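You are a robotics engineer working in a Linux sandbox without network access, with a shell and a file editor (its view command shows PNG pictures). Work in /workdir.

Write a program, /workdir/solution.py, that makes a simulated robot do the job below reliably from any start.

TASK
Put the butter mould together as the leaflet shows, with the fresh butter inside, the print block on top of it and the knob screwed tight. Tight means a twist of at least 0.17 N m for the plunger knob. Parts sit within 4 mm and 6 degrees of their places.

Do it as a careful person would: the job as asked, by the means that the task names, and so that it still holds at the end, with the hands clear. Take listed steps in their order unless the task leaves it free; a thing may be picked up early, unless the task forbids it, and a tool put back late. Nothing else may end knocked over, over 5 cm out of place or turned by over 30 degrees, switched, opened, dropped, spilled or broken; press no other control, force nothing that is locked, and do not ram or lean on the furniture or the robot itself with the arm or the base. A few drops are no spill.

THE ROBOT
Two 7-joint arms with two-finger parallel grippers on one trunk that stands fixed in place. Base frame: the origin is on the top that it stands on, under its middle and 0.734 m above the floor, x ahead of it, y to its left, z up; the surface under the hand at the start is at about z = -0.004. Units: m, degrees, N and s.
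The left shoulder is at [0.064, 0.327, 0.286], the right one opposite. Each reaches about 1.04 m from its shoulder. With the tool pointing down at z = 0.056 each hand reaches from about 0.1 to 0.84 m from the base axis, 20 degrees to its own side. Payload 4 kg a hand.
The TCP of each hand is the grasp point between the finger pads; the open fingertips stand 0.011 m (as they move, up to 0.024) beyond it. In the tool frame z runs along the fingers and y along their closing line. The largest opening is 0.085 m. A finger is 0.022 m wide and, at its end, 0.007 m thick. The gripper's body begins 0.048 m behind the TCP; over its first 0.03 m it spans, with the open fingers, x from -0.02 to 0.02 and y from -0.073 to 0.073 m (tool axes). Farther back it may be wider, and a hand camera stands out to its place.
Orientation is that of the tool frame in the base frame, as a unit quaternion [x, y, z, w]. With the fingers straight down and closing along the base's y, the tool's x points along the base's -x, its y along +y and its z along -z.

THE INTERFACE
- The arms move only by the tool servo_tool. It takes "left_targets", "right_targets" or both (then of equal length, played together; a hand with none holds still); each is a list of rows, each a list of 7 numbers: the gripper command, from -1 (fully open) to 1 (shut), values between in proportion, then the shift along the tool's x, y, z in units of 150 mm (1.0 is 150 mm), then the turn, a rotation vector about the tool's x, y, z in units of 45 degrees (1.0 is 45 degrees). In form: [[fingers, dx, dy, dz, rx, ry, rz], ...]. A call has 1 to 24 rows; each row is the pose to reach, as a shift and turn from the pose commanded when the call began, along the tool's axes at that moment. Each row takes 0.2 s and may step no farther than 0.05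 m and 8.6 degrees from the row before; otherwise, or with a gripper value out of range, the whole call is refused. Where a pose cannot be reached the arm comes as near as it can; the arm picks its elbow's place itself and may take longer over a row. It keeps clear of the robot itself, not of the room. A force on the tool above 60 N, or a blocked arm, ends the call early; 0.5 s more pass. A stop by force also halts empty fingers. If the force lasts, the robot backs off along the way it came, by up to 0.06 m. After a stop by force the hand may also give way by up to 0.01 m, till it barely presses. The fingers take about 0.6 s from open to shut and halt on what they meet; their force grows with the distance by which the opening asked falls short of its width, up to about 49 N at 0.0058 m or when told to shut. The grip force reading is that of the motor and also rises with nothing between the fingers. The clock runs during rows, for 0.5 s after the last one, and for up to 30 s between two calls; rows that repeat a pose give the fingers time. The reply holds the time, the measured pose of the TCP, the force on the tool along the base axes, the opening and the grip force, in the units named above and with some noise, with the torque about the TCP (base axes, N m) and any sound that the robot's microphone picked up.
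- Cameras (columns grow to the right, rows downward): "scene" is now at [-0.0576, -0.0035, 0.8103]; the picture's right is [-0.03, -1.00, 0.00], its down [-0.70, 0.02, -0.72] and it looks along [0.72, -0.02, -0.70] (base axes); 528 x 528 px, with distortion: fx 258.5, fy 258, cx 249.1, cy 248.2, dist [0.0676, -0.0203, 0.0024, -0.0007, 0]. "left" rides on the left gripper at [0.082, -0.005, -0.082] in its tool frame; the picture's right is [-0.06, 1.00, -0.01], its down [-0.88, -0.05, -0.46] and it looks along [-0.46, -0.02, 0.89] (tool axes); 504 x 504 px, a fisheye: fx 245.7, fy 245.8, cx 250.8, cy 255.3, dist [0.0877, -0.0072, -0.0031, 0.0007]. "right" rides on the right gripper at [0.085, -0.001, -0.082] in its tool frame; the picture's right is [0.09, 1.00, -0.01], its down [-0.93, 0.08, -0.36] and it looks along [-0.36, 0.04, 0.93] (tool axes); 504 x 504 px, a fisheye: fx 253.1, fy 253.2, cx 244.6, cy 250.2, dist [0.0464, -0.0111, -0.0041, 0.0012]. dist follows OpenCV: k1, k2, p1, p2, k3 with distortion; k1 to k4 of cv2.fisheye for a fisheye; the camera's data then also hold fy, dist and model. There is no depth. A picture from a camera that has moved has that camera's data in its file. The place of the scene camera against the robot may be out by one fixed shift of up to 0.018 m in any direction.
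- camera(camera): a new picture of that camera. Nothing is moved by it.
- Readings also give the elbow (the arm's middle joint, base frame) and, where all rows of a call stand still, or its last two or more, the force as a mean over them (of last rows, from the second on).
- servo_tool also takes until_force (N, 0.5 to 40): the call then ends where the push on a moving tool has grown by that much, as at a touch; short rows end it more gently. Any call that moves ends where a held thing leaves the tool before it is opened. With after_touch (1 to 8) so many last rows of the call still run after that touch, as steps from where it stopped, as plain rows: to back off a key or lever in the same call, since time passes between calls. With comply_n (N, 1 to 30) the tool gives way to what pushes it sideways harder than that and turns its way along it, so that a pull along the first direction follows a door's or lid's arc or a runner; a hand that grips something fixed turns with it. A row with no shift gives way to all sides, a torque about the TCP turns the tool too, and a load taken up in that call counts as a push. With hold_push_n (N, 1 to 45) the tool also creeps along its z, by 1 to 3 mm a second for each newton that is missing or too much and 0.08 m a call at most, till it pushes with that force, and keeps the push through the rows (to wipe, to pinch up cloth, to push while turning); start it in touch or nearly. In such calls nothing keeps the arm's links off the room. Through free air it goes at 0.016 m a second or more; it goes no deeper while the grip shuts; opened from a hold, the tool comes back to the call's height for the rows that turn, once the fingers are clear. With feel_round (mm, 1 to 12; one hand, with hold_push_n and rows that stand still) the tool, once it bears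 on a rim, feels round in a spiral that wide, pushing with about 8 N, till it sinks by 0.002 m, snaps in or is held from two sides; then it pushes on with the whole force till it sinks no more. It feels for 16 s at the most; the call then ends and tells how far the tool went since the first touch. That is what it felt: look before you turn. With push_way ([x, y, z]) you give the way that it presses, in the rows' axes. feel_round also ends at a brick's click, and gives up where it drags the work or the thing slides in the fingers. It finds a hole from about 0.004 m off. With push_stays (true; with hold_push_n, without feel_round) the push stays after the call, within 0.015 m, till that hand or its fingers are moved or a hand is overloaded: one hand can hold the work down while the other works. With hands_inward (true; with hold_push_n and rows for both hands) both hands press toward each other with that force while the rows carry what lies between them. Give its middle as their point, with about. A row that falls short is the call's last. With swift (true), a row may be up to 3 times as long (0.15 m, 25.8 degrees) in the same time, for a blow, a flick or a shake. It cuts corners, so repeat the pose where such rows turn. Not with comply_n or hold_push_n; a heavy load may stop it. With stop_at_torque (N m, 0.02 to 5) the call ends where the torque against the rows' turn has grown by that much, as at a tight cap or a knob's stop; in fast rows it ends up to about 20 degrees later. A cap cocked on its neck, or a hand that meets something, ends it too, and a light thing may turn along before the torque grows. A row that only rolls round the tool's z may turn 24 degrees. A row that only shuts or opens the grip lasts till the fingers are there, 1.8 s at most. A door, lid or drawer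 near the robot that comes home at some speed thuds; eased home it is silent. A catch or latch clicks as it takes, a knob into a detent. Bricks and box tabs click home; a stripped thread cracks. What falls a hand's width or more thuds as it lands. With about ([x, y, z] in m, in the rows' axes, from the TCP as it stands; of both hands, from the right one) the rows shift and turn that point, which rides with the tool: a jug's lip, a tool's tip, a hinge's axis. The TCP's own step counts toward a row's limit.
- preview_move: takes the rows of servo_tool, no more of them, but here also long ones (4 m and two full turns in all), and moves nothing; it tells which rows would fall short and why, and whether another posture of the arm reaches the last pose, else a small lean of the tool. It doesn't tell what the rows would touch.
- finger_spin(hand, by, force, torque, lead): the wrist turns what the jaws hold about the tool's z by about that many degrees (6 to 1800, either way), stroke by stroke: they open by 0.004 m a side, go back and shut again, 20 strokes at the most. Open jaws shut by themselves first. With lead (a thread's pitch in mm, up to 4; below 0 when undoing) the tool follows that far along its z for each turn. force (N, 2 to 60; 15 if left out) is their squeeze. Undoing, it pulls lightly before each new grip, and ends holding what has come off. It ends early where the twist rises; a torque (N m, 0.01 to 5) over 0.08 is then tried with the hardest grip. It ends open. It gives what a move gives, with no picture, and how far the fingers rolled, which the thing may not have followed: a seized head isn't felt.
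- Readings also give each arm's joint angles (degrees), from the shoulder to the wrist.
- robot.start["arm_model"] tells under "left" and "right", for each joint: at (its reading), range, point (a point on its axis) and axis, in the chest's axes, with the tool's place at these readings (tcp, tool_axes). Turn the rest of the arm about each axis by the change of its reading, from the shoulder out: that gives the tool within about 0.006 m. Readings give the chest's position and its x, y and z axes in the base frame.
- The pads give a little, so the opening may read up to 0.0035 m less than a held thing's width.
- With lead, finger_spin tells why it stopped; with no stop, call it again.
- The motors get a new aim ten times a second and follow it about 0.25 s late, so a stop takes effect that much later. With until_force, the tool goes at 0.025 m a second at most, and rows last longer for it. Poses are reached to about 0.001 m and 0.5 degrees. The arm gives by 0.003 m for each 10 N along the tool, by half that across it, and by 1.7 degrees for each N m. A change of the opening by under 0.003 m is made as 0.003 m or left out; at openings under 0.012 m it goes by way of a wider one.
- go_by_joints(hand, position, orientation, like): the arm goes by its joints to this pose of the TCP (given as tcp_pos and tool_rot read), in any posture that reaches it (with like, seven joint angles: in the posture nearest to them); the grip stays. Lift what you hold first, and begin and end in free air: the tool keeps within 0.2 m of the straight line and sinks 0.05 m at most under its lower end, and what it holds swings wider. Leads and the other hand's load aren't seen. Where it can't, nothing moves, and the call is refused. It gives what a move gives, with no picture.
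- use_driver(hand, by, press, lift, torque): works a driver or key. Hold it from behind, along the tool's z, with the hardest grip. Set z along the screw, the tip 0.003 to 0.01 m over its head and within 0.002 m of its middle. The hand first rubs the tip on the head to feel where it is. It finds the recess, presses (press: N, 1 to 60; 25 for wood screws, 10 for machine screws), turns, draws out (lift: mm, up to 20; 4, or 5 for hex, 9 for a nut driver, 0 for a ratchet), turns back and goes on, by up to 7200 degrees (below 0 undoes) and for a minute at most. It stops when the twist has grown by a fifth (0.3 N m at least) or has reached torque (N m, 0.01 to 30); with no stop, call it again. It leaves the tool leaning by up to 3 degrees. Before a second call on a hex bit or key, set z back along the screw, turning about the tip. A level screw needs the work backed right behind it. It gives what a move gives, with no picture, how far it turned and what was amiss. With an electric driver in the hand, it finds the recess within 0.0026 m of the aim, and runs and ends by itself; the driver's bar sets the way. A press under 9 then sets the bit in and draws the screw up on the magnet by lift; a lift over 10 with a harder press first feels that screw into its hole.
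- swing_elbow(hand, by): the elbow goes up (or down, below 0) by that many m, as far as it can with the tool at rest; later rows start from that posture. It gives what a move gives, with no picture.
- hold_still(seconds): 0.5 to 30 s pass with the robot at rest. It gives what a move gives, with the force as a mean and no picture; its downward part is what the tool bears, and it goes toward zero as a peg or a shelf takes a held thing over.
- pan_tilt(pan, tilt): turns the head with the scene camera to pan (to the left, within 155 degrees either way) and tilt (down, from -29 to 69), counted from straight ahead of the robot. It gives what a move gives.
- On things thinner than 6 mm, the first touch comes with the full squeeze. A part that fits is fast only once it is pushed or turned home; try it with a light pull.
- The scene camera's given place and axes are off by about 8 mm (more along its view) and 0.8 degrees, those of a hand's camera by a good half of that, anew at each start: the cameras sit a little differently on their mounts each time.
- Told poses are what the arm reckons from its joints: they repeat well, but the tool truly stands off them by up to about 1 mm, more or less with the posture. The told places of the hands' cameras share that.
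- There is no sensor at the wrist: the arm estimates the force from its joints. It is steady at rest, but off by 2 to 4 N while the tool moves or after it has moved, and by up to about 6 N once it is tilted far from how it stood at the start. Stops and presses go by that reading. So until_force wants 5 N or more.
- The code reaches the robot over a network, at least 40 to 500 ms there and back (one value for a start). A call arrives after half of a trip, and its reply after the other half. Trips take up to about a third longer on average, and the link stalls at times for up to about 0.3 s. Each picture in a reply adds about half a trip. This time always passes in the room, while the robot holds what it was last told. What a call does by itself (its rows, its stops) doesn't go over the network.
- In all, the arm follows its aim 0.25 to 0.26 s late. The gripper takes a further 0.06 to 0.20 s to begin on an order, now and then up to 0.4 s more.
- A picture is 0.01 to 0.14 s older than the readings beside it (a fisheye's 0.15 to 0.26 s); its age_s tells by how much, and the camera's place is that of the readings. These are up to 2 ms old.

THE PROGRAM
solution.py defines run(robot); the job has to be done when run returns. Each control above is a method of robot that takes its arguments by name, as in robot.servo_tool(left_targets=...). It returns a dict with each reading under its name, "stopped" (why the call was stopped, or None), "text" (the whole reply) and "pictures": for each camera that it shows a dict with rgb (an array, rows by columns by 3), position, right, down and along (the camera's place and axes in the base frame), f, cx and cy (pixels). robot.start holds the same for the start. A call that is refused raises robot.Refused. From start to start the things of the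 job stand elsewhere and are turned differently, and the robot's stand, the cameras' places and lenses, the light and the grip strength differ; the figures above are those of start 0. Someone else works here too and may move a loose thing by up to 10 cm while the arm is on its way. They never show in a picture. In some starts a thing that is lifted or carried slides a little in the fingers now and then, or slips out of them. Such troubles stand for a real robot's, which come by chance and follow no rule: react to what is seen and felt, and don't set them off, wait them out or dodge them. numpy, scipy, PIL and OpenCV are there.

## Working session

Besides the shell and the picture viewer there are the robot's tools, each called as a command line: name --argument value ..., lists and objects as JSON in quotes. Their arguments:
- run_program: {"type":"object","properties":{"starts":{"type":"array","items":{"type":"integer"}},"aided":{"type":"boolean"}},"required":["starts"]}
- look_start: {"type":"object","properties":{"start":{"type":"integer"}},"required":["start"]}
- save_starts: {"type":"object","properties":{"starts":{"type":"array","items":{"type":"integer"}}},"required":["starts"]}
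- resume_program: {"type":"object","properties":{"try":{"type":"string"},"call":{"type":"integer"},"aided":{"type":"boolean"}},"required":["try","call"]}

Start 0 reads:
clock: 0.0
left_tcp_pos: [0.4299, 0.3317, 0.3424]
left_tool_rot: [0.0, 1.0, 0.0, 0.0]
left_wrist_force: [0.0, 0.0, 0.0]
left_torque: [0.0, 0.0, 0.0]
left_gripper_width: 0.0851
left_finger_force: 0.1
left_joint angles: [123.8, -44.5, 72.1, 92.6, 42.7, 100.5, 131.5]
left_elbow: [0.2301, 0.566, 0.5902]
right_tcp_pos: [0.4448, -0.1196, 0.3066]
right_tool_rot: [0.001, 1.0, 0.0, 0.001]
right_wrist_force: [0.0, 0.0, 0.0]
right_torque: [0.0, 0.0, 0.0]
right_gripper_width: 0.0851
right_finger_force: 0.1
right_joint angles: [6.7, 21.3, -31.8, 83.6, 11.3, 78.2, 140.9]
right_elbow: [0.209, -0.3191, 0.6791]
chest position: [-0.0, 0.0003, 0.2858]
chest axes: [[1.0, 0.0, 0.0], [0.0, 1.0, 0.0], [0.0, 0.0, 1.0]]
head pan, tilt: [-2.0, 44.1]
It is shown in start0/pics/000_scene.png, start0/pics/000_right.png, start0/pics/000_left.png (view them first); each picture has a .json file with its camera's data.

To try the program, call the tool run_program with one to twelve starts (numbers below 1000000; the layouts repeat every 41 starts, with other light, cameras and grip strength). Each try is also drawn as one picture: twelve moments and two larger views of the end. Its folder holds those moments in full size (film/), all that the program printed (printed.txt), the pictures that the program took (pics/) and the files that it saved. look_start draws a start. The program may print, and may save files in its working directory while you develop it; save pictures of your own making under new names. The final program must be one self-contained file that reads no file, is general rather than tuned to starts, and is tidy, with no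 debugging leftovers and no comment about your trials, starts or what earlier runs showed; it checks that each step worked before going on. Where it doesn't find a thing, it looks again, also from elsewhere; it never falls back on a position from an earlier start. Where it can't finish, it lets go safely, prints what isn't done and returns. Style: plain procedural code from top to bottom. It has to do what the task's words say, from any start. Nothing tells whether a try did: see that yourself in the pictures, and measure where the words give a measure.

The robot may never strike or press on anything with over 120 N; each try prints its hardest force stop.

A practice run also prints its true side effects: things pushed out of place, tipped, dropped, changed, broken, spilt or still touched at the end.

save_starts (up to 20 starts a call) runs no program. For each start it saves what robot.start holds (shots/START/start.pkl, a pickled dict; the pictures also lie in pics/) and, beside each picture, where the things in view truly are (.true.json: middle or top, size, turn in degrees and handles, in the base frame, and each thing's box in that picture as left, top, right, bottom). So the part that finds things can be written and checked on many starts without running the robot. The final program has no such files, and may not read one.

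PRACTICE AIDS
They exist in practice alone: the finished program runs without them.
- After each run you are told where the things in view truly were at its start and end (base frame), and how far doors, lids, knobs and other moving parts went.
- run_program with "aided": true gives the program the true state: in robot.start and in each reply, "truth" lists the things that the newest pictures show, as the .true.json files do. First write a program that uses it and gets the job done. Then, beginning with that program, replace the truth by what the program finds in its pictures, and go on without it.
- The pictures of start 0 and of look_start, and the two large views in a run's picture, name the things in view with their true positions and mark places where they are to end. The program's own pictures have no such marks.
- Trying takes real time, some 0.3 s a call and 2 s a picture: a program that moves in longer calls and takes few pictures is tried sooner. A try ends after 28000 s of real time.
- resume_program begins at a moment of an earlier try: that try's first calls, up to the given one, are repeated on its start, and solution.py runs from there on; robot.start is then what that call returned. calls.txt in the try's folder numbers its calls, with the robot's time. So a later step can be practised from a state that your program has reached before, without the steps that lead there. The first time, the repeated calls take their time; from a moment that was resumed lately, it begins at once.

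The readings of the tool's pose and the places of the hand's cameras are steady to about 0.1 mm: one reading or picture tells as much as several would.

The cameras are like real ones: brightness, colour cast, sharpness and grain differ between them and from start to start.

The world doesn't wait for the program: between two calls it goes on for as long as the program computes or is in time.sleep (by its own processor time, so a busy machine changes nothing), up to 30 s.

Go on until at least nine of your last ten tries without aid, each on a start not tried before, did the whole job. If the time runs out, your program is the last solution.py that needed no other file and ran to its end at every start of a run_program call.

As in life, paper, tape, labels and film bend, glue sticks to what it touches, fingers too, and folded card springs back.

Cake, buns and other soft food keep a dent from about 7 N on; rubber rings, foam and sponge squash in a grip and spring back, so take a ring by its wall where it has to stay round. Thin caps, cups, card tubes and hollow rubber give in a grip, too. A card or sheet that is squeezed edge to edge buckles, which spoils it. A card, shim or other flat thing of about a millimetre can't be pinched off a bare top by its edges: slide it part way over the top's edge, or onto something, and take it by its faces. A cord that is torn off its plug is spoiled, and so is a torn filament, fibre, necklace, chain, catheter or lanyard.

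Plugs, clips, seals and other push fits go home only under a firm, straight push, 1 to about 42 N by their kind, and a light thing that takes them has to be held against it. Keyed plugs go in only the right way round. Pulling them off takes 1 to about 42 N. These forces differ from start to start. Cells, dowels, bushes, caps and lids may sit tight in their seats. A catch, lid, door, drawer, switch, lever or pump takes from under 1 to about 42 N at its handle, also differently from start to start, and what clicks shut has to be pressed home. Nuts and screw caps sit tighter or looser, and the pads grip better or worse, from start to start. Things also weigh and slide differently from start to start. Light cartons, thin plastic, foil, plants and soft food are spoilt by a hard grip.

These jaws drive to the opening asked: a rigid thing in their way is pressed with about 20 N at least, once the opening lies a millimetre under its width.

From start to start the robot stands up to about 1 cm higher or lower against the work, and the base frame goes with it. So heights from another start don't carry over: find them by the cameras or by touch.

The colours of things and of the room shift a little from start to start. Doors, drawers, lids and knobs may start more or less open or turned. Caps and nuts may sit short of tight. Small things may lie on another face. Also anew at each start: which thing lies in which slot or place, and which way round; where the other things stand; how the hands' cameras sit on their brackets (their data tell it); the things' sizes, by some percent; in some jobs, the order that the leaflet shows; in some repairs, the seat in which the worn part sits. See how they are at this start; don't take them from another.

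```bash
cd /workdir; ls -laR . | head -50; cat start0/pics/*.json; nproc; python3 -c "import cv2, scipy, numpy; print(cv2.__version__, scipy.__version__, numpy.__version__)"; pip list 2>/dev/null | head -80
```

```text
.:
total 16
drwxr-xr-x  4 agent agent 4096 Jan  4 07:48 .
drwxr-xr-x 22 root  root  4096 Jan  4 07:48 ..
drwxr-xr-x  2 agent agent 4096 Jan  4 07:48 pics
drwxr-xr-x  3 agent agent 4096 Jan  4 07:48 start0

./pics:
total 8
drwxr-xr-x 2 agent agent 4096 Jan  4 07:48 .
drwxr-xr-x 4 agent agent 4096 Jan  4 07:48 ..

./start0:
total 12
drwxr-xr-x 3 agent agent 4096 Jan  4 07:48 .
drwxr-xr-x 4 agent agent 4096 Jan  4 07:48 ..
drwxr-xr-x 2 agent agent 4096 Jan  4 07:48 pics

./start0/pics:
total 1256
drwxr-xr-x 2 agent agent   4096 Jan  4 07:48 .
drwxr-xr-x 3 agent agent   4096 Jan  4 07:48 ..
-rw-r--r-- 1 agent agent    272 Jan  1  1970 000_left.json
-rw-r--r-- 1 agent agent 452714 Jan  1  1970 000_left.png
-rw-r--r-- 1 agent agent    275 Jan  1  1970 000_right.json
-rw-r--r-- 1 agent agent 372112 Jan  1  1970 000_right.png
-rw-r--r-- 1 agent agent    278 Jan  1  1970 000_scene.json
-rw-r--r-- 1 agent agent 438113 Jan  1  1970 000_scene.png
{"position": [0.349, 0.3262, 0.4254], "right": [0.0586, 0.9982, 0.008], "down": [0.8841, -0.0556, 0.464], "along": [0.4637, -0.0201, -0.8857], "f": 245.7, "cx": 250.8, "cy": 255.3, "fy": 245.8, "dist": [0.0877, -0.0072, -0.0031, 0.0007], "model": "fisheye", "age_s": 0.17}{"position": [0.3597, -0.1195, 0.389], "right": [-0.0854, 0.9964, 0.0062], "down": [0.9288, 0.0773, 0.3626], "along": [0.3607, 0.0367, -0.9319], "f": 253.1, "cx": 244.6, "cy": 250.2, "fy": 253.2, "dist": [0.0464, -0.0111, -0.0041, 0.0012], "model": "fisheye", "age_s": 0.229}{"position": [-0.0576, -0.0035, 0.8103], "right": [-0.0345, -0.9994, 0.0], "down": [-0.6957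, 0.024, -0.718], "along": [0.7175, -0.0248, -0.6961], "f": 258.5, "cx": 249.1, "cy": 248.2, "fy": 258.0, "dist": [0.0676, -0.0203, 0.0024, -0.0007, 0], "model": "radial", "age_s": 0.102}2
4.12.0 1.16.1 2.3.5
```

View /workdir/start0/pics/000_scene.png

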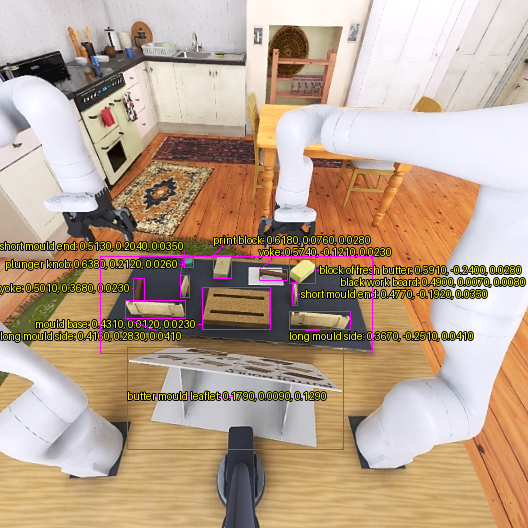

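View /workdir/start0/pics/000_right.png

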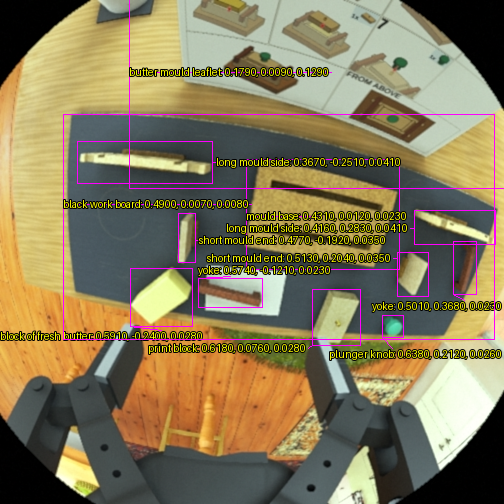

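View /workdir/start0/pics/000_left.png

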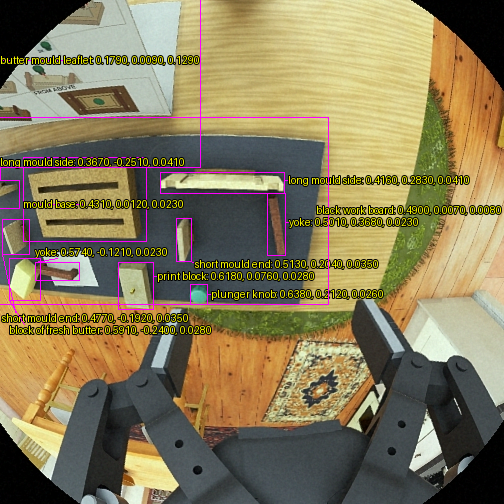

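save_starts --starts '[0,1,2,3,4,5,6,7,8,9,10,11,12,13,14,15,16,17,18,19]'

```text
shots/0: start.pkl, pics/000_scene.true.json, pics/000_right.true.json, pics/000_left.true.json
shots/1: start.pkl, pics/000_scene.true.json, pics/000_right.true.json, pics/000_left.true.json
shots/2: start.pkl, pics/000_scene.true.json, pics/000_right.true.json, pics/000_left.true.json
shots/3: start.pkl, pics/000_scene.true.json, pics/000_right.true.json, pics/000_left.true.json
shots/4: start.pkl, pics/000_scene.true.json, pics/000_right.true.json, pics/000_left.true.json
shots/5: start.pkl, pics/000_scene.true.json, pics/000_right.true.json, pics/000_left.true.json
shots/6: start.pkl, pics/000_scene.true.json, pics/000_right.true.json, pics/000_left.true.json
shots/7: start.pkl, pics/000_scene.true.json, pics/000_right.true.json, pics/000_left.true.json
shots/8: start.pkl, pics/000_scene.true.json, pics/000_right.true.json, pics/000_left.true.json
shots/9: start.pkl, pics/000_scene.true.json, pics/000_right.true.json, pics/000_left.true.json
shots/10: start.pkl, pics/000_scene.true.json, pics/000_right.true.json, pics/000_left.true.json
shots/11: start.pkl, pics/000_scene.true.json, pics/000_right.true.json, pics/000_left.true.json
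shots/12: start.pkl, pics/000_scene.true.json, pics/000_right.true.json, pics/000_left.true.json
shots/13: start.pkl, pics/000_scene.true.json, pics/000_right.true.json, pics/000_left.true.json
shots/14: start.pkl, pics/000_scene.true.json, pics/000_right.true.json, pics/000_left.true.json
shots/15: start.pkl, pics/000_scene.true.json, pics/000_right.true.json, pics/000_left.true.json
shots/16: start.pkl, pics/000_scene.true.json, pics/000_right.true.json, pics/000_left.true.json
shots/17: start.pkl, pics/000_scene.true.json, pics/000_right.true.json, pics/000_left.true.json
shots/18: start.pkl, pics/000_scene.true.json, pics/000_right.true.json, pics/000_left.true.json
shots/19: start.pkl, pics/000_scene.true.json, pics/000_right.true.json, pics/000_left.true.json
```

save_starts --starts '[20,21,22,23,24,25,26,27,28,29,30,31,32,33,34,35,36,37,38,39]'

```text
shots/20: start.pkl, pics/000_scene.true.json, pics/000_right.true.json, pics/000_left.true.json
shots/21: start.pkl, pics/000_scene.true.json, pics/000_right.true.json, pics/000_left.true.json
shots/22: start.pkl, pics/000_scene.true.json, pics/000_right.true.json, pics/000_left.true.json
shots/23: start.pkl, pics/000_scene.true.json, pics/000_right.true.json, pics/000_left.true.json
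shots/24: start.pkl, pics/000_scene.true.json, pics/000_right.true.json, pics/000_left.true.json
shots/25: start.pkl, pics/000_scene.true.json, pics/000_right.true.json, pics/000_left.true.json
shots/26: start.pkl, pics/000_scene.true.json, pics/000_right.true.json, pics/000_left.true.json
shots/27: start.pkl, pics/000_scene.true.json, pics/000_right.true.json, pics/000_left.true.json
shots/28: start.pkl, pics/000_scene.true.json, pics/000_right.true.json, pics/000_left.true.json
shots/29: start.pkl, pics/000_scene.true.json, pics/000_right.true.json, pics/000_left.true.json
shots/30: start.pkl, pics/000_scene.true.json, pics/000_right.true.json, pics/000_left.true.json
shots/31: start.pkl, pics/000_scene.true.json, pics/000_right.true.json, pics/000_left.true.json
shots/32: start.pkl, pics/000_scene.true.json, pics/000_right.true.json, pics/000_left.true.json
shots/33: start.pkl, pics/000_scene.true.json, pics/000_right.true.json, pics/000_left.true.json
shots/34: start.pkl, pics/000_scene.true.json, pics/000_right.true.json, pics/000_left.true.json
shots/35: start.pkl, pics/000_scene.true.json, pics/000_right.true.json, pics/000_left.true.json
shots/36: start.pkl, pics/000_scene.true.json, pics/000_right.true.json, pics/000_left.true.json
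shots/37: start.pkl, pics/000_scene.true.json, pics/000_right.true.json, pics/000_left.true.json
shots/38: start.pkl, pics/000_scene.true.json, pics/000_right.true.json, pics/000_left.true.json
shots/39: start.pkl, pics/000_scene.true.json, pics/000_right.true.json, pics/000_left.true.json
```

```bash
cd /workdir; mkdir -p dev view; cat > dev/tab.py <<'E'
import json,pickle,glob
for s in range(40):
    T={}
    things=[]
    for c in ('scene','left','right'):
        for t in json.load(open(f'shots/{s}/pics/000_{c}.true.json'))['things']:
            k=(t['name'],tuple(t.get('centre',t.get('top'))))
            if k not in T: T[k]=1; things.append(t)
    d=pickle.load(open(f'shots/{s}/start.pkl','rb'))
    print('---',s,d['left_tcp_pos'],d['right_tcp_pos'],d['head pan, tilt'])
    for t in things:
        print('   %-22s'%t['name'],t['centre'],t['size'],t['yaw'],t['tilt'],t['foot_top_z'],{k:v for k,v in t.items() if k not in('name','centre','size','yaw','tilt','foot_top_z','box')} or '')
E
python3 dev/tab.py > dev/tab.txt; head -80 dev/tab.txt; grep -c . dev/tab.txt
```

```text
--- 0 [0.4299, 0.3317, 0.3424] [0.4448, -0.1196, 0.3066] [-2.0, 44.1]
   mould base             [0.431, 0.012, 0.023] [0.219, 0.129, 0.03] 85.0 0 [0.008, 0.038] 
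   long mould side        [0.367, -0.251, 0.041] [0.179, 0.011, 0.066] 85.0 0 [0.008, 0.074] 
   short mould end        [0.477, -0.192, 0.035] [0.009, 0.062, 0.054] -95.0 0 [0.008, 0.062] 
   yoke                   [0.574, -0.121, 0.023] [0.014, 0.105, 0.03] 168.0 0 [0.008, 0.038] 
   long mould side        [0.416, 0.283, 0.041] [0.179, 0.011, 0.066] 85.0 0 [0.008, 0.074] 
   short mould end        [0.513, 0.204, 0.035] [0.009, 0.062, 0.054] -95.0 0 [0.008, 0.062] 
   yoke                   [0.501, 0.368, 0.023] [0.014, 0.105, 0.03] -82.0 0 [0.008, 0.038] 
   block of fresh butter  [0.591, -0.24, 0.028] [0.095, 0.051, 0.04] 132.0 0 [0.008, 0.048] 
   print block            [0.618, 0.076, 0.028] [0.098, 0.053, 0.04] 173.0 0 [0.008, 0.048] 
   plunger knob           [0.638, 0.212, 0.026] [0.034, 0.034, 0.037] -149.0 0 [0.008, 0.045] 
   black work board       [0.49, 0.007, 0.008] [0.865, 0.338, 0.024] 85.0 0 [-0.004, 0.02] 
   butter mould leaflet   [0.179, 0.009, 0.129] [0.42, 0.193, 0.265] 81.0 0 [-0.004, 0.261] 
--- 1 [0.4559, 0.2961, 0.2923] [0.4198, -0.1875, 0.2612] [3.2, 54.6]
   mould base             [0.472, -0.028, 0.018] [0.212, 0.125, 0.029] 92.0 0 [0.003, 0.032] 
   long mould side        [0.442, -0.289, 0.035] [0.174, 0.011, 0.064] 92.0 0 [0.003, 0.067] 
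   short mould end        [0.541, -0.219, 0.029] [0.009, 0.06, 0.052] 92.0 0 [0.003, 0.055] 
   yoke                   [0.627, -0.242, 0.018] [0.013, 0.102, 0.029] 91.0 0 [0.003, 0.032] 
   long mould side        [0.425, 0.231, 0.035] [0.174, 0.011, 0.064] 92.0 0 [0.003, 0.067] 
   short mould end        [0.55, 0.151, 0.029] [0.009, 0.06, 0.052] -79.0 0 [0.003, 0.055] 
   yoke                   [0.542, 0.271, 0.018] [0.013, 0.102, 0.029] -143.0 0 [0.003, 0.032] 
   block of fresh butter  [0.615, -0.329, 0.023] [0.093, 0.049, 0.039] 135.0 0 [0.003, 0.042] 
   print block            [0.677, 0.012, 0.023] [0.095, 0.051, 0.039] -50.0 0 [0.003, 0.042] 
   plunger knob           [0.593, 0.198, 0.021] [0.033, 0.033, 0.036] 18.0 0 [0.003, 0.039] 
   black work board       [0.53, -0.026, 0.003] [0.839, 0.328, 0.023] 92.0 0 [-0.008, 0.015] 
   butter mould leaflet   [0.221, 0.037, 0.124] [0.42, 0.193, 0.265] 88.0 0 [-0.008, 0.257] 
--- 2 [0.4811, 0.2519, 0.2654] [0.4464, -0.1089, 0.3009] [4.8, 60.3]
   mould base             [0.49, 0.007, 0.019] [0.215, 0.127, 0.029] 83.0 0 [0.004, 0.034] 
   long mould side        [0.42, -0.25, 0.037] [0.176, 0.011, 0.064] 83.0 0 [0.004, 0.069] 
   short mould end        [0.53, -0.194, 0.031] [0.009, 0.061, 0.053] 83.0 0 [0.004, 0.057] 
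   yoke                   [0.489, -0.268, 0.019] [0.014, 0.104, 0.029] -82.0 0 [0.004, 0.034] 
   long mould side        [0.483, 0.273, 0.037] [0.176, 0.011, 0.064] 83.0 0 [0.004, 0.069] 
   short mould end        [0.576, 0.193, 0.031] [0.009, 0.061, 0.053] -97.0 0 [0.004, 0.057] 
   yoke                   [0.549, 0.344, 0.019] [0.014, 0.104, 0.029] 4.0 0 [0.004, 0.034] 
   block of fresh butter  [0.635, -0.075, 0.024] [0.094, 0.05, 0.039] -61.0 0 [0.004, 0.043] 
   print block            [0.676, 0.105, 0.024] [0.097, 0.052, 0.039] 53.0 0 [0.004, 0.043] 
   plunger knob           [0.685, 0.198, 0.022] [0.033, 0.033, 0.036] -90.0 0 [0.004, 0.04] 
   butter mould leaflet   [0.233, 0.005, 0.125] [0.42, 0.193, 0.265] 86.0 0 [-0.007, 0.258] 
   black work board       [0.548, 0.0, 0.004] [0.85, 0.332, 0.023] 83.0 0 [-0.007, 0.016] 
--- 3 [0.4897, 0.2355, 0.2803] [0.4258, -0.1745, 0.2625] [1.3, 52.5]
   mould base             [0.425, 0.04, 0.026] [0.211, 0.125, 0.029] 45.0 0 [0.011, 0.04] 
   long mould side        [0.214, -0.115, 0.043] [0.173, 0.011, 0.063] 45.0 0 [0.011, 0.075] 
   short mould end        [0.333, -0.139, 0.037] [0.009, 0.059, 0.052] 45.0 0 [0.011, 0.063] 
   yoke                   [0.177, -0.05, 0.021] [0.013, 0.102, 0.029] 49.0 7 [0.0, 0.042] 
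   long mould side        [0.582, 0.25, 0.043] [0.173, 0.011, 0.063] 45.0 0 [0.011, 0.075] 
   short mould end        [0.606, 0.131, 0.037] [0.009, 0.059, 0.052] -135.0 0 [0.011, 0.063] 
   yoke                   [0.78, 0.216, 0.026] [0.013, 0.102, 0.029] -118.0 0 [0.011, 0.04] 
   block of fresh butter  [0.363, -0.27, 0.031] [0.092, 0.049, 0.038] 59.0 0 [0.011, 0.05] 
   print block            [0.559, -0.12, 0.031] [0.095, 0.051, 0.038] 33.0 0 [0.011, 0.05] 
   plunger knob           [0.593, 0.21, 0.029] [0.033, 0.033, 0.036] 42.0 0 [0.011, 0.047] 
   butter mould leaflet   [0.307, 0.255, 0.133] [0.42, 0.193, 0.265] 47.0 0 [0.0, 0.265] 
   black work board       [0.466, -0.001, 0.011] [0.835, 0.326, 0.023] 45.0 0 [0.0, 0.023] 
--- 4 [0.478, 0.2582, 0.3044] [0.4512, -0.087, 0.2861] [1.9, 54.0]
   mould base             [0.478, 0.053, 0.022] [0.214, 0.127, 0.029] 41.0 0 [0.007, 0.036] 
   long mould side        [0.255, -0.091, 0.039] [0.175, 0.011, 0.064] 41.0 0 [0.007, 0.071] 
   short mould end        [0.373, -0.123, 0.033] [0.009, 0.06, 0.053] 41.0 0 [0.007, 0.06] 
   yoke                   [0.281, -0.145, 0.022] [0.014, 0.103, 0.029] 164.0 0 [0.007, 0.036] 
   long mould side        [0.65, 0.257, 0.039] [0.175, 0.011, 0.064] 41.0 0 [0.007, 0.071] 
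   short mould end        [0.666, 0.135, 0.033] [0.009, 0.06, 0.053] -139.0 0 [0.007, 0.06] 
   yoke                   [0.704, 0.205, 0.022] [0.014, 0.103, 0.029] 117.0 0 [0.007, 0.036] 
   block of fresh butter  [0.431, -0.19, 0.026] [0.094, 0.05, 0.039] 129.0 0 [0.007, 0.046] 
   print block            [0.62, -0.002, 0.026] [0.096, 0.052, 0.039] -46.0 0 [0.007, 0.046] 
   plunger knob           [0.822, 0.039, 0.013] [0.033, 0.033, 0.036] 17.0 0 [-0.005, 0.031] 
   black work board       [0.516, 0.01, 0.007] [0.848, 0.331, 0.023] 41.0 0 [-0.005, 0.019] 
   butter mould leaflet   [0.277, 0.193, 0.128] [0.42, 0.193, 0.265] 42.0 0 [-0.005, 0.261] 
--- 5 [0.4203, 0.1868, 0.3456] [0.4397, -0.1333, 0.2569] [-1.4, 57.6]
   mould base             [0.397, 0.038, 0.02] [0.22, 0.13, 0.03] 51.0 0 [0.005, 0.035] 
   long mould side        [0.197, -0.147, 0.038] [0.18, 0.011, 0.066] 51.0 0 [0.005, 0.071] 
   short mould end        [0.322, -0.158, 0.032] [0.009, 0.062, 0.054] -129.0 0 [0.005, 0.059] 
   yoke                   [0.322, -0.23, 0.02] [0.014, 0.106, 0.03] -84.0 0 [0.005, 0.035] 
   long mould side        [0.535, 0.274, 0.038] [0.18, 0.011, 0.066] 51.0 0 [0.005, 0.071] 
   short mould end        [0.581, 0.147, 0.032] [0.009, 0.062, 0.054] -127.0 0 [0.005, 0.059] 
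   yoke                   [0.725, 0.168, 0.02] [0.014, 0.106, 0.03] -59.0 0 [0.005, 0.035] 
   block of fresh butter  [0.44, -0.251, 0.025] [0.096, 0.051, 0.04] 118.0 0 [0.005, 0.045] 
   print block            [0.64, -0.014, 0.025] [0.099, 0.053, 0.04] -67.0 0 [0.005, 0.045] 
   plunger knob           [0.582, -0.078, 0.023] [0.034, 0.034, 0.037] 141.0 0 [0.005, 0.042] 
   black work board       [0.444, 0.001, 0.005] [0.87, 0.34, 0.024] 51.0 0 [-0.007, 0.017] 
   butter mould leaflet   [0.226, 0.222, 0.125] [0.42, 0.193, 0.265] 57.0 0 [-0.007, 0.258] 
--- 6 [0.4276, 0.1703, 0.3528] [0.4334, -0.154, 0.2589] [-3.7, 57.0]
   mould base             [0.449, 0.039, 0.02] [0.207, 0.122, 0.028] 41.0 0 [0.006, 0.034] 
518
```

```bash
cd /workdir; cat > dev/mont.py <<'E'
import pickle,cv2,numpy as np
ims=[]
for s in range(12):
    d=pickle.load(open(f'shots/{s}/start.pkl','rb'))
    im=d['pictures']['scene']['rgb'][200:470,60:440]
    ims.append(cv2.resize(im,None,fx=1.4,fy=1.4,interpolation=cv2.INTER_CUBIC))
M=np.vstack([np.hstack(ims[i:i+3]) for i in range(0,12,3)])
cv2.imwrite('view/m.png',M[:,:,::-1])
E
python3 dev/mont.py
```

```text
(no output)
```

View /workdir/view/m.png

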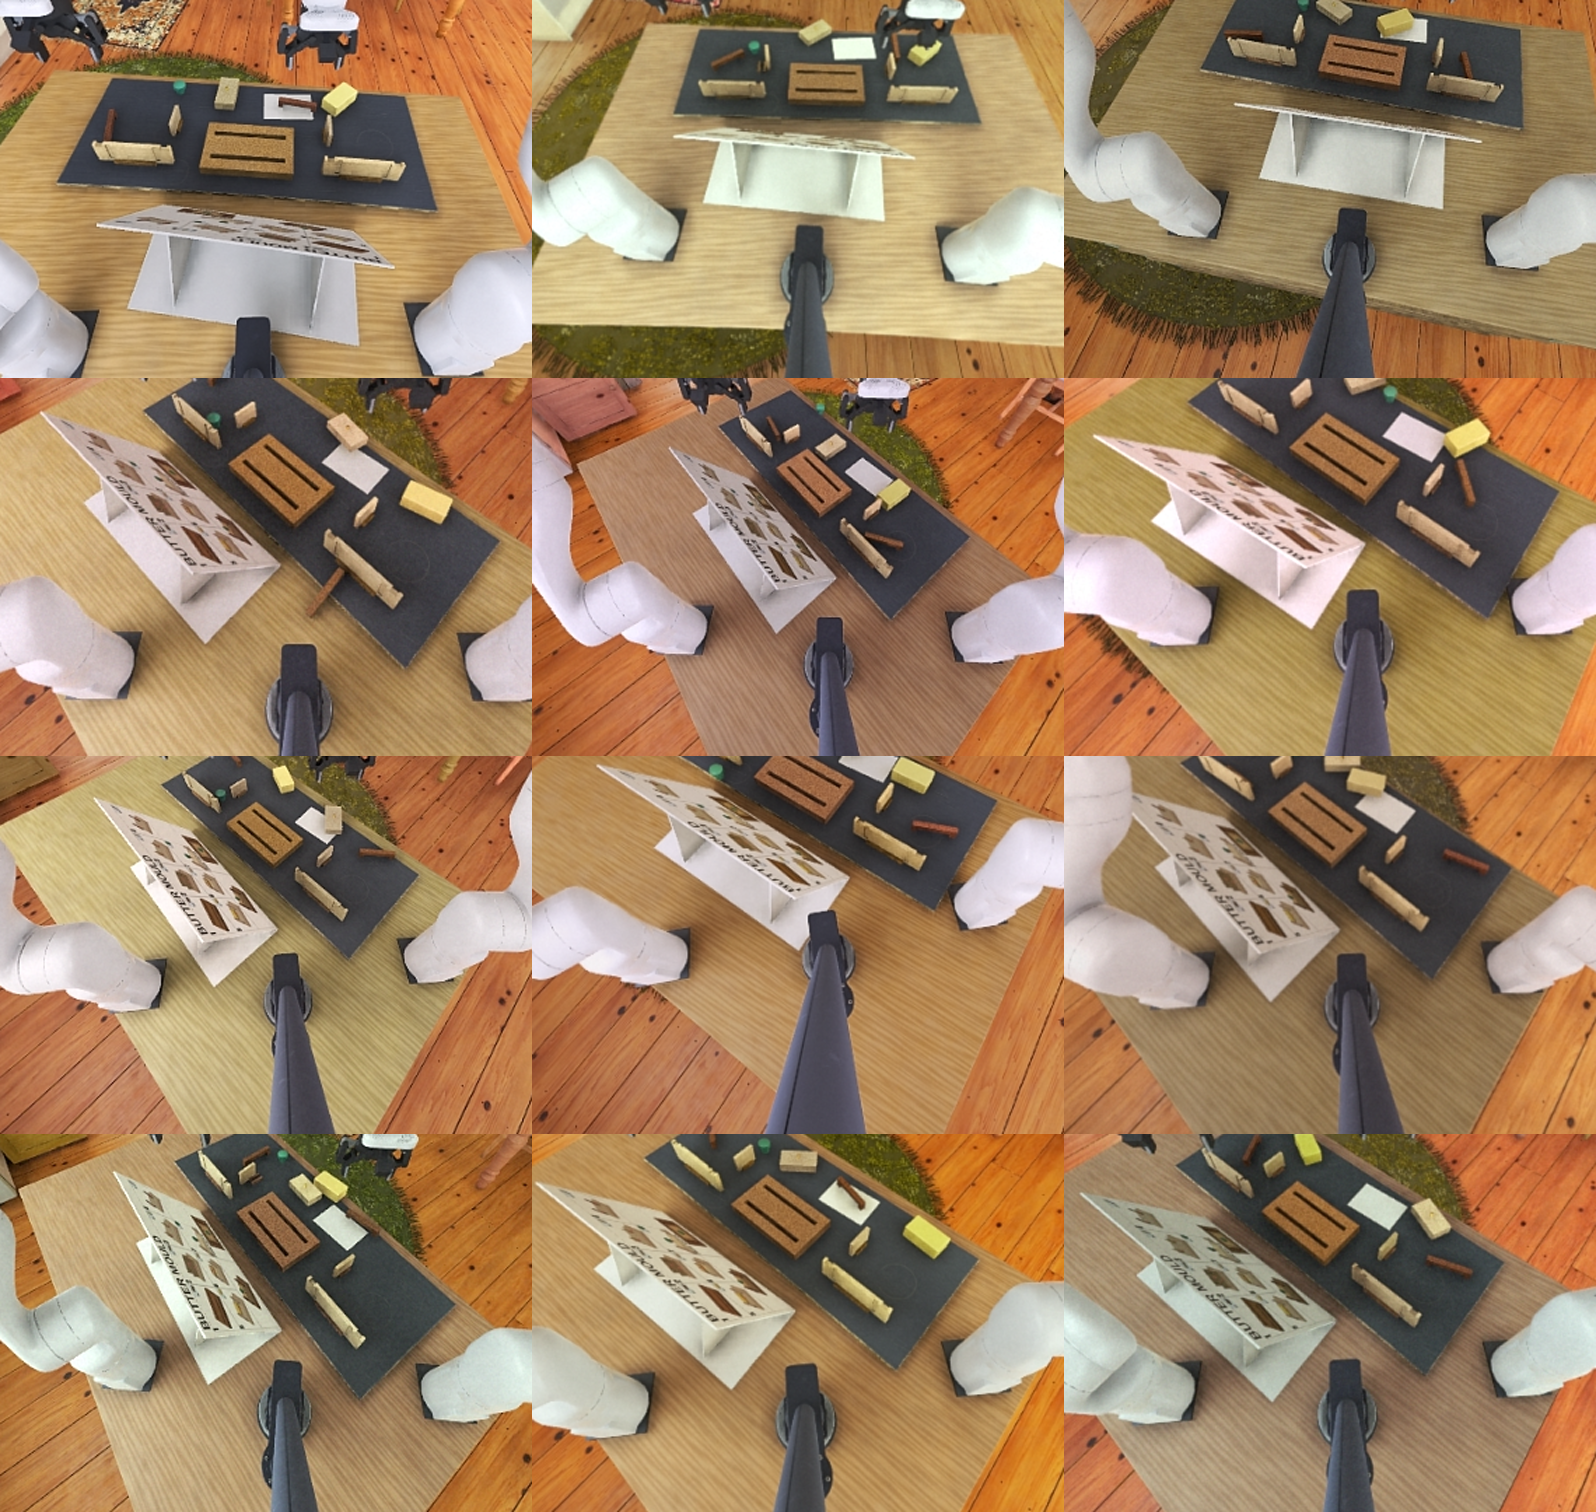

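```bash
cd /workdir; cat > dev/common.py <<'E'
import json,pickle,numpy as np
def truth(s):
    T={};things=[]
    for c in ('scene','left','right'):
        for t in json.load(open(f'/workdir/shots/{s}/pics/000_{c}.true.json'))['things']:
            k=(t['name'],tuple(t.get('centre',t.get('top'))))
            if k not in T: T[k]=1; things.append(t)
    return things
def start(s): return pickle.load(open(f'/workdir/shots/{s}/start.pkl','rb'))
E
cat > dev/lay.py <<'E'
import sys; sys.path.insert(0,'dev')
from common import *
import cv2
col={'mould base':(40,120,200),'long mould side':(120,200,230),'short mould end':(200,230,230),'yoke':(30,30,220),'block of fresh butter':(0,255,255),'print block':(255,150,0),'plunger knob':(0,255,0),'black work board':(120,120,120),'butter mould leaflet':(255,255,255)}
ims=[]
for s in range(40):
    T=truth(s)
    im=np.zeros((260,300,3),np.uint8)
    P=lambda p:(int(150-p[1]*260),int(245-p[0]*260))
    b=[t for t in T if t['name']=='mould base'][0]
    bd=[t for t in T if t['name']=='black work board'][0]
    lf=[t for t in T if t['name'].endswith('leaflet')][0]
    a=np.radians(b['yaw']);R=np.array([[np.cos(a),np.sin(a)],[-np.sin(a),np.cos(a)]])
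    sc=bd['size'][0]/0.865
    o=f"{s:2d} n={len(T)} base {b['centre']} yaw {b['yaw']} sc {sc:.3f} z {b['foot_top_z'][0]} leaf {np.round(R@(np.array(lf['centre'][:2])-b['centre'][:2]),3)} {lf['yaw']-b['yaw']}|"
    for t in T:
        a=np.radians(t['yaw']);c=np.array(t['centre'][:2]);u=np.array([np.cos(a),np.sin(a)])*t['size'][0]/2;v=np.array([-np.sin(a),np.cos(a)])*t['size'][1]/2
        cv2.polylines(im,[np.array([P(c+u+v),P(c+u-v),P(c-u-v),P(c-u+v)])],True,col[t['name']],1)
        if 'side' in t['name'] or 'end' in t['name']: o+=f" {t['name'][0]}{np.round(R@(c-b['centre'][:2])/sc*1000).astype(int)}{int((t['yaw']-b['yaw'])%360)}"
        if t['tilt'] or (abs(t['foot_top_z'][0]-b['foot_top_z'][0])>0.002 and 'board' not in t['name'] and 'leaflet' not in t['name']): o+=f" **{t['name']} tilt {t['tilt']} z{t['foot_top_z']}"
    for y in(-.33,.33): cv2.circle(im,P((0.06,y)),16,(200,200,200),1)
    cv2.putText(im,str(s),(5,15),0,0.5,(255,255,255));cv2.rectangle(im,(0,0),(299,259),(60,60,60))
    print(o);ims.append(im)
ims+= [ims[0]*0]*2
cv2.imwrite('view/m.png',np.vstack([np.hstack(ims[i:i+6]) for i in range(0,42,6)]))
E
python3 dev/lay.py
```

```text
 0 n=12 base [0.431, 0.012, 0.023] yaw 85.0 sc 1.000 z 0.008 leaf [-0.025  0.251] -4.0| l[-268   41]0 s[-199  -64]180 l[269  39]0 s[198 -65]180
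 1 n=12 base [0.472, -0.028, 0.018] yaw 92.0 sc 0.970 z 0.003 leaf [0.074 0.249] -4.0| l[-268   40]0 s[-199  -64]0 l[269  39]0 s[182 -87]189
 2 n=12 base [0.49, 0.007, 0.019] yaw 83.0 sc 0.983 z 0.004 leaf [-0.033  0.255] 3.0| l[-268   39]0 s[-198  -65]0 l[268  40]0 s[199 -64]180
 3 n=12 base [0.425, 0.04, 0.026] yaw 45.0 sc 0.965 z 0.011 leaf [0.069 0.235] 2.0| l[-268   41]0 s[-199  -64]0 **yoke tilt 7 z[0.0, 0.042] l[269  39]0 s[199 -66]180
 4 n=12 base [0.478, 0.053, 0.022] yaw 41.0 sc 0.980 z 0.007 leaf [-0.06   0.238] 1.0| l[-268   38]0 s[-199  -65]0 l[269  42]0 s[200 -63]180 **plunger knob tilt 0 z[-0.005, 0.031]
 5 n=12 base [0.397, 0.038, 0.02] yaw 51.0 sc 1.006 z 0.005 leaf [0.035 0.249] 6.0| l[-268   39]0 s[-198  -65]180 l[269  41]0 s[199 -74]182
 6 n=12 base [0.449, 0.039, 0.02] yaw 41.0 sc 0.947 z 0.006 leaf [-0.02   0.254] -3.0| l[-269   40]0 s[-199  -65]0 l[268  40]0 s[198 -65]178
 7 n=12 base [0.424, -0.002, 0.022] yaw 47.0 sc 0.972 z 0.008 leaf [-0.016  0.234] 0.0| l[-269   39]0 s[-199  -64]0 l[268  40]0 s[199 -65]0Traceback (most recent call last):
  File "/workdir/dev/lay.py", line 11, in <module>
    bd=[t for t in T if t['name']=='black work board'][0]
       ~~~~~~~~~~~~~~~~~~~~~~~~~~~~~~~~~~~~~~~~~~~~~~~^^^
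IndexError: list index out of range
```

View /workdir/view/m.png

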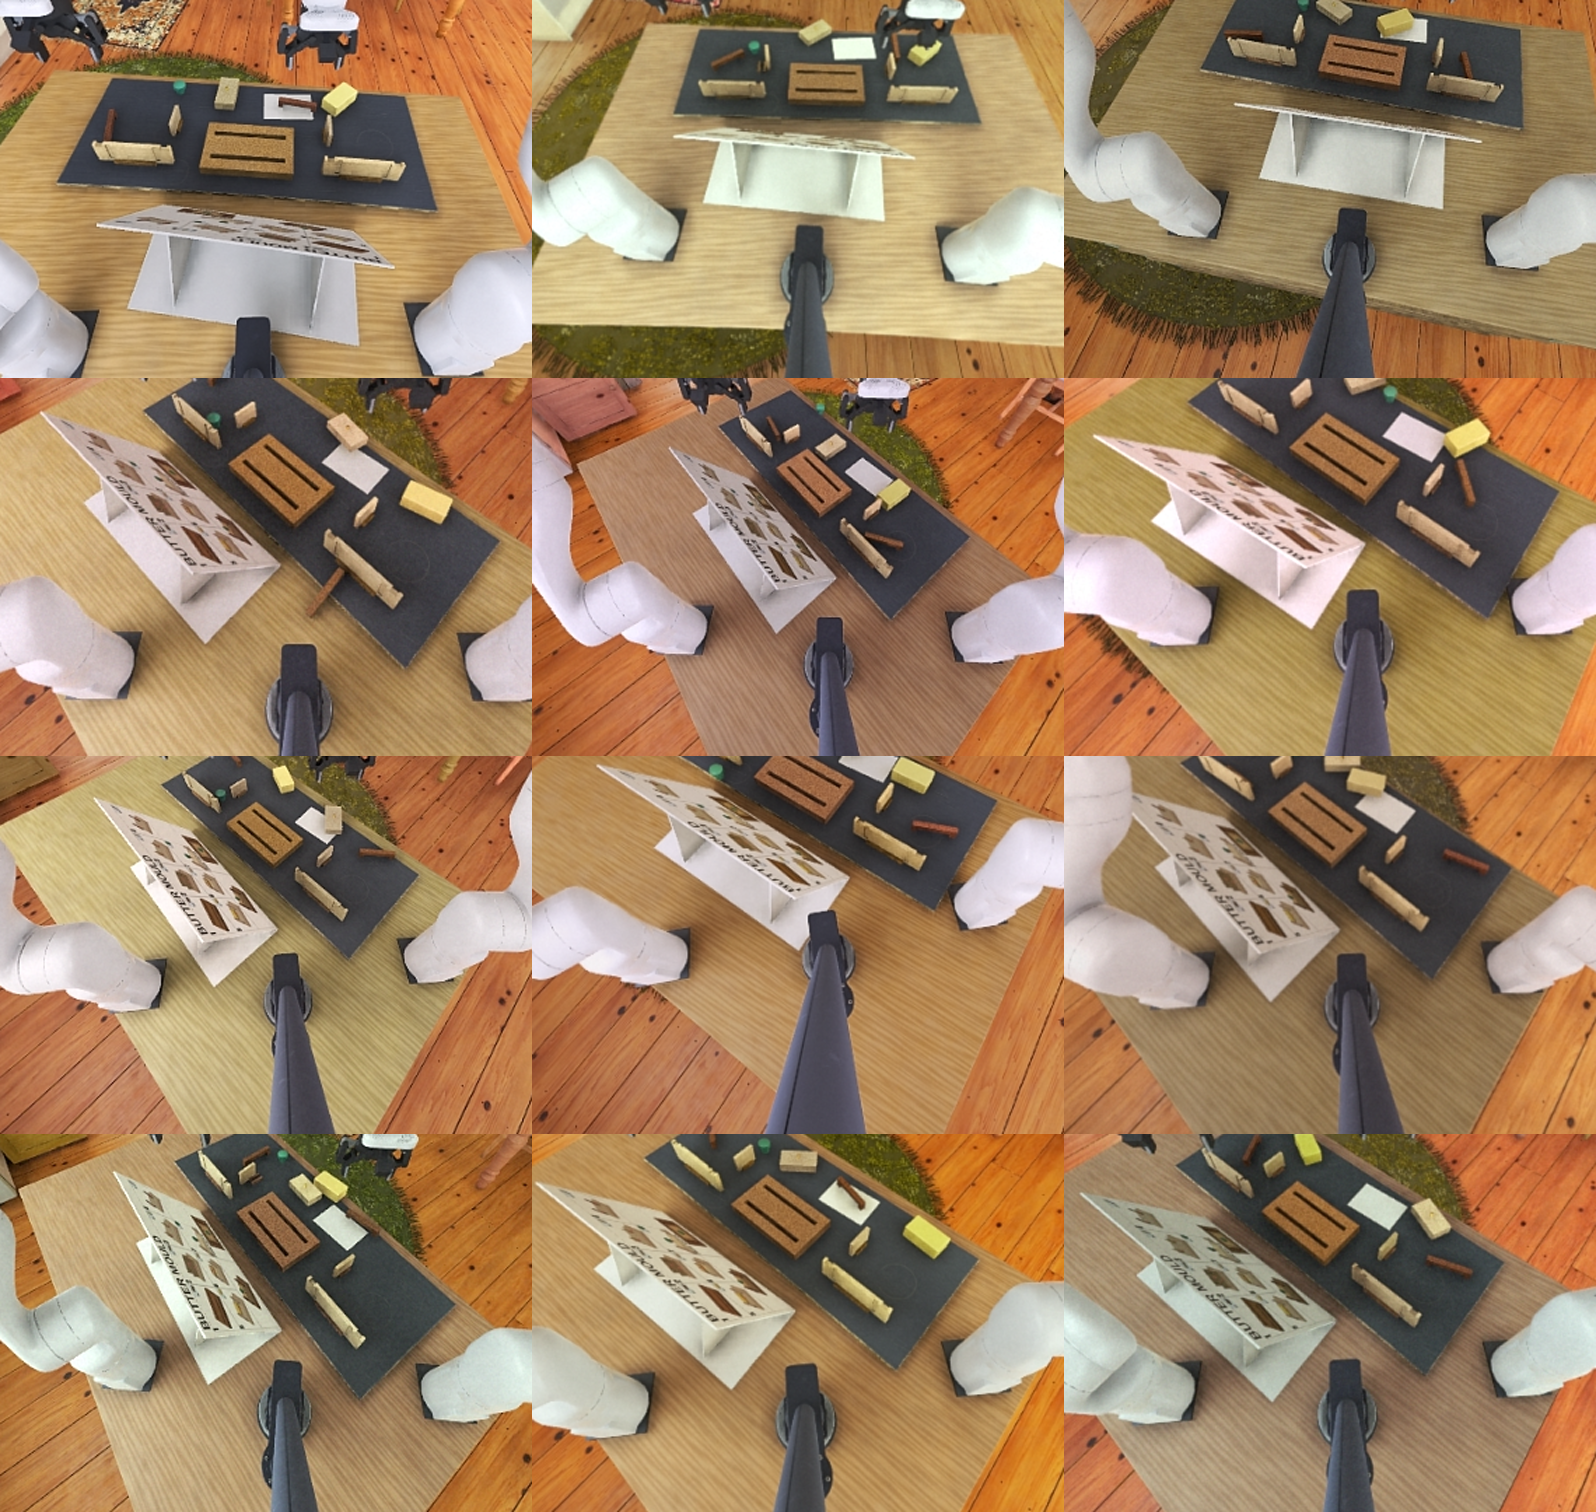

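```bash
cd /workdir; sed -i "s/^    bd=.*//; s/sc=bd\['size'\]\[0\]\/0.865/sc=b['size'][0]\/0.2187/" dev/lay.py; python3 dev/lay.py | tail -32
```

```text
 0 n=12 base [0.431, 0.012, 0.023] yaw 85.0 sc 1.001 z 0.008 leaf [-0.025  0.251] -4.0| l[-267   41]0 s[-199  -64]180 l[268  39]0 s[198 -65]180
 1 n=12 base [0.472, -0.028, 0.018] yaw 92.0 sc 0.969 z 0.003 leaf [0.074 0.249] -4.0| l[-268   40]0 s[-199  -64]0 l[269  39]0 s[182 -87]189
 2 n=12 base [0.49, 0.007, 0.019] yaw 83.0 sc 0.983 z 0.004 leaf [-0.033  0.255] 3.0| l[-268   39]0 s[-198  -65]0 l[268  40]0 s[198 -64]180
 3 n=12 base [0.425, 0.04, 0.026] yaw 45.0 sc 0.965 z 0.011 leaf [0.069 0.235] 2.0| l[-268   41]0 s[-199  -64]0 **yoke tilt 7 z[0.0, 0.042] l[269  39]0 s[199 -66]180
 4 n=12 base [0.478, 0.053, 0.022] yaw 41.0 sc 0.979 z 0.007 leaf [-0.06   0.238] 1.0| l[-269   38]0 s[-199  -65]0 l[269  42]0 s[200 -63]180 **plunger knob tilt 0 z[-0.005, 0.031]
 5 n=12 base [0.397, 0.038, 0.02] yaw 51.0 sc 1.006 z 0.005 leaf [0.035 0.249] 6.0| l[-268   39]0 s[-198  -65]180 l[269  41]0 s[199 -74]182
 6 n=12 base [0.449, 0.039, 0.02] yaw 41.0 sc 0.947 z 0.006 leaf [-0.02   0.254] -3.0| l[-269   40]0 s[-199  -65]0 l[268  40]0 s[198 -65]178
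 7 n=12 base [0.424, -0.002, 0.022] yaw 47.0 sc 0.974 z 0.008 leaf [-0.016  0.234] 0.0| l[-268   39]0 s[-198  -64]0 l[267  40]0 s[198 -65]0
 8 n=11 base [0.414, 0.074, 0.025] yaw 46.0 sc 0.997 z 0.01 leaf [-0.01   0.243] -2.0| l[-268   38]0 s[-198  -66]0 l[273  64]5 s[200 -64]1
 9 n=12 base [0.422, 0.048, 0.024] yaw 42.0 sc 0.983 z 0.009 leaf [-0.003  0.24 ] -2.0| l[-269   42]0 s[-199  -63]0 l[270  38]0 s[216 -48]9
10 n=12 base [0.439, 0.022, 0.019] yaw 43.0 sc 0.951 z 0.004 leaf [0.021 0.256] 4.0| l[-267   42]0 s[-199  -63]0 l[269  38]179 s[199 -66]180
11 n=12 base [0.414, 0.066, 0.018] yaw 46.0 sc 0.942 z 0.004 leaf [0.001 0.239] 3.0| l[-268   41]0 s[-199  -64]0 l[269  38]0 s[199 -66]180
12 n=12 base [0.478, -0.038, 0.023] yaw 94.0 sc 0.974 z 0.009 leaf [-0.023  0.249] 4.0| l[-269   41]0 s[-200  -63]2 l[268  37]0 s[198 -66]180
13 n=12 base [0.437, 0.035, 0.022] yaw 43.0 sc 0.979 z 0.008 leaf [0.02  0.244] 2.0| l[-268   38]0 s[-198  -65]0 l[268  41]0 s[199 -64]178
14 n=12 base [0.488, -0.035, 0.025] yaw 85.0 sc 0.988 z 0.011 leaf [0.077 0.254] -4.0| l[-269   37]0 s[-199  -66]0 l[269  42]0 s[221 -51]190Traceback (most recent call last):
  File "/workdir/dev/lay.py", line 12, in <module>
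    lf=[t for t in T if t['name'].endswith('leaflet')][0]
       ~~~~~~~~~~~~~~~~~~~~~~~~~~~~~~~~~~~~~~~~~~~~~~~^^^
IndexError: list index out of range
```

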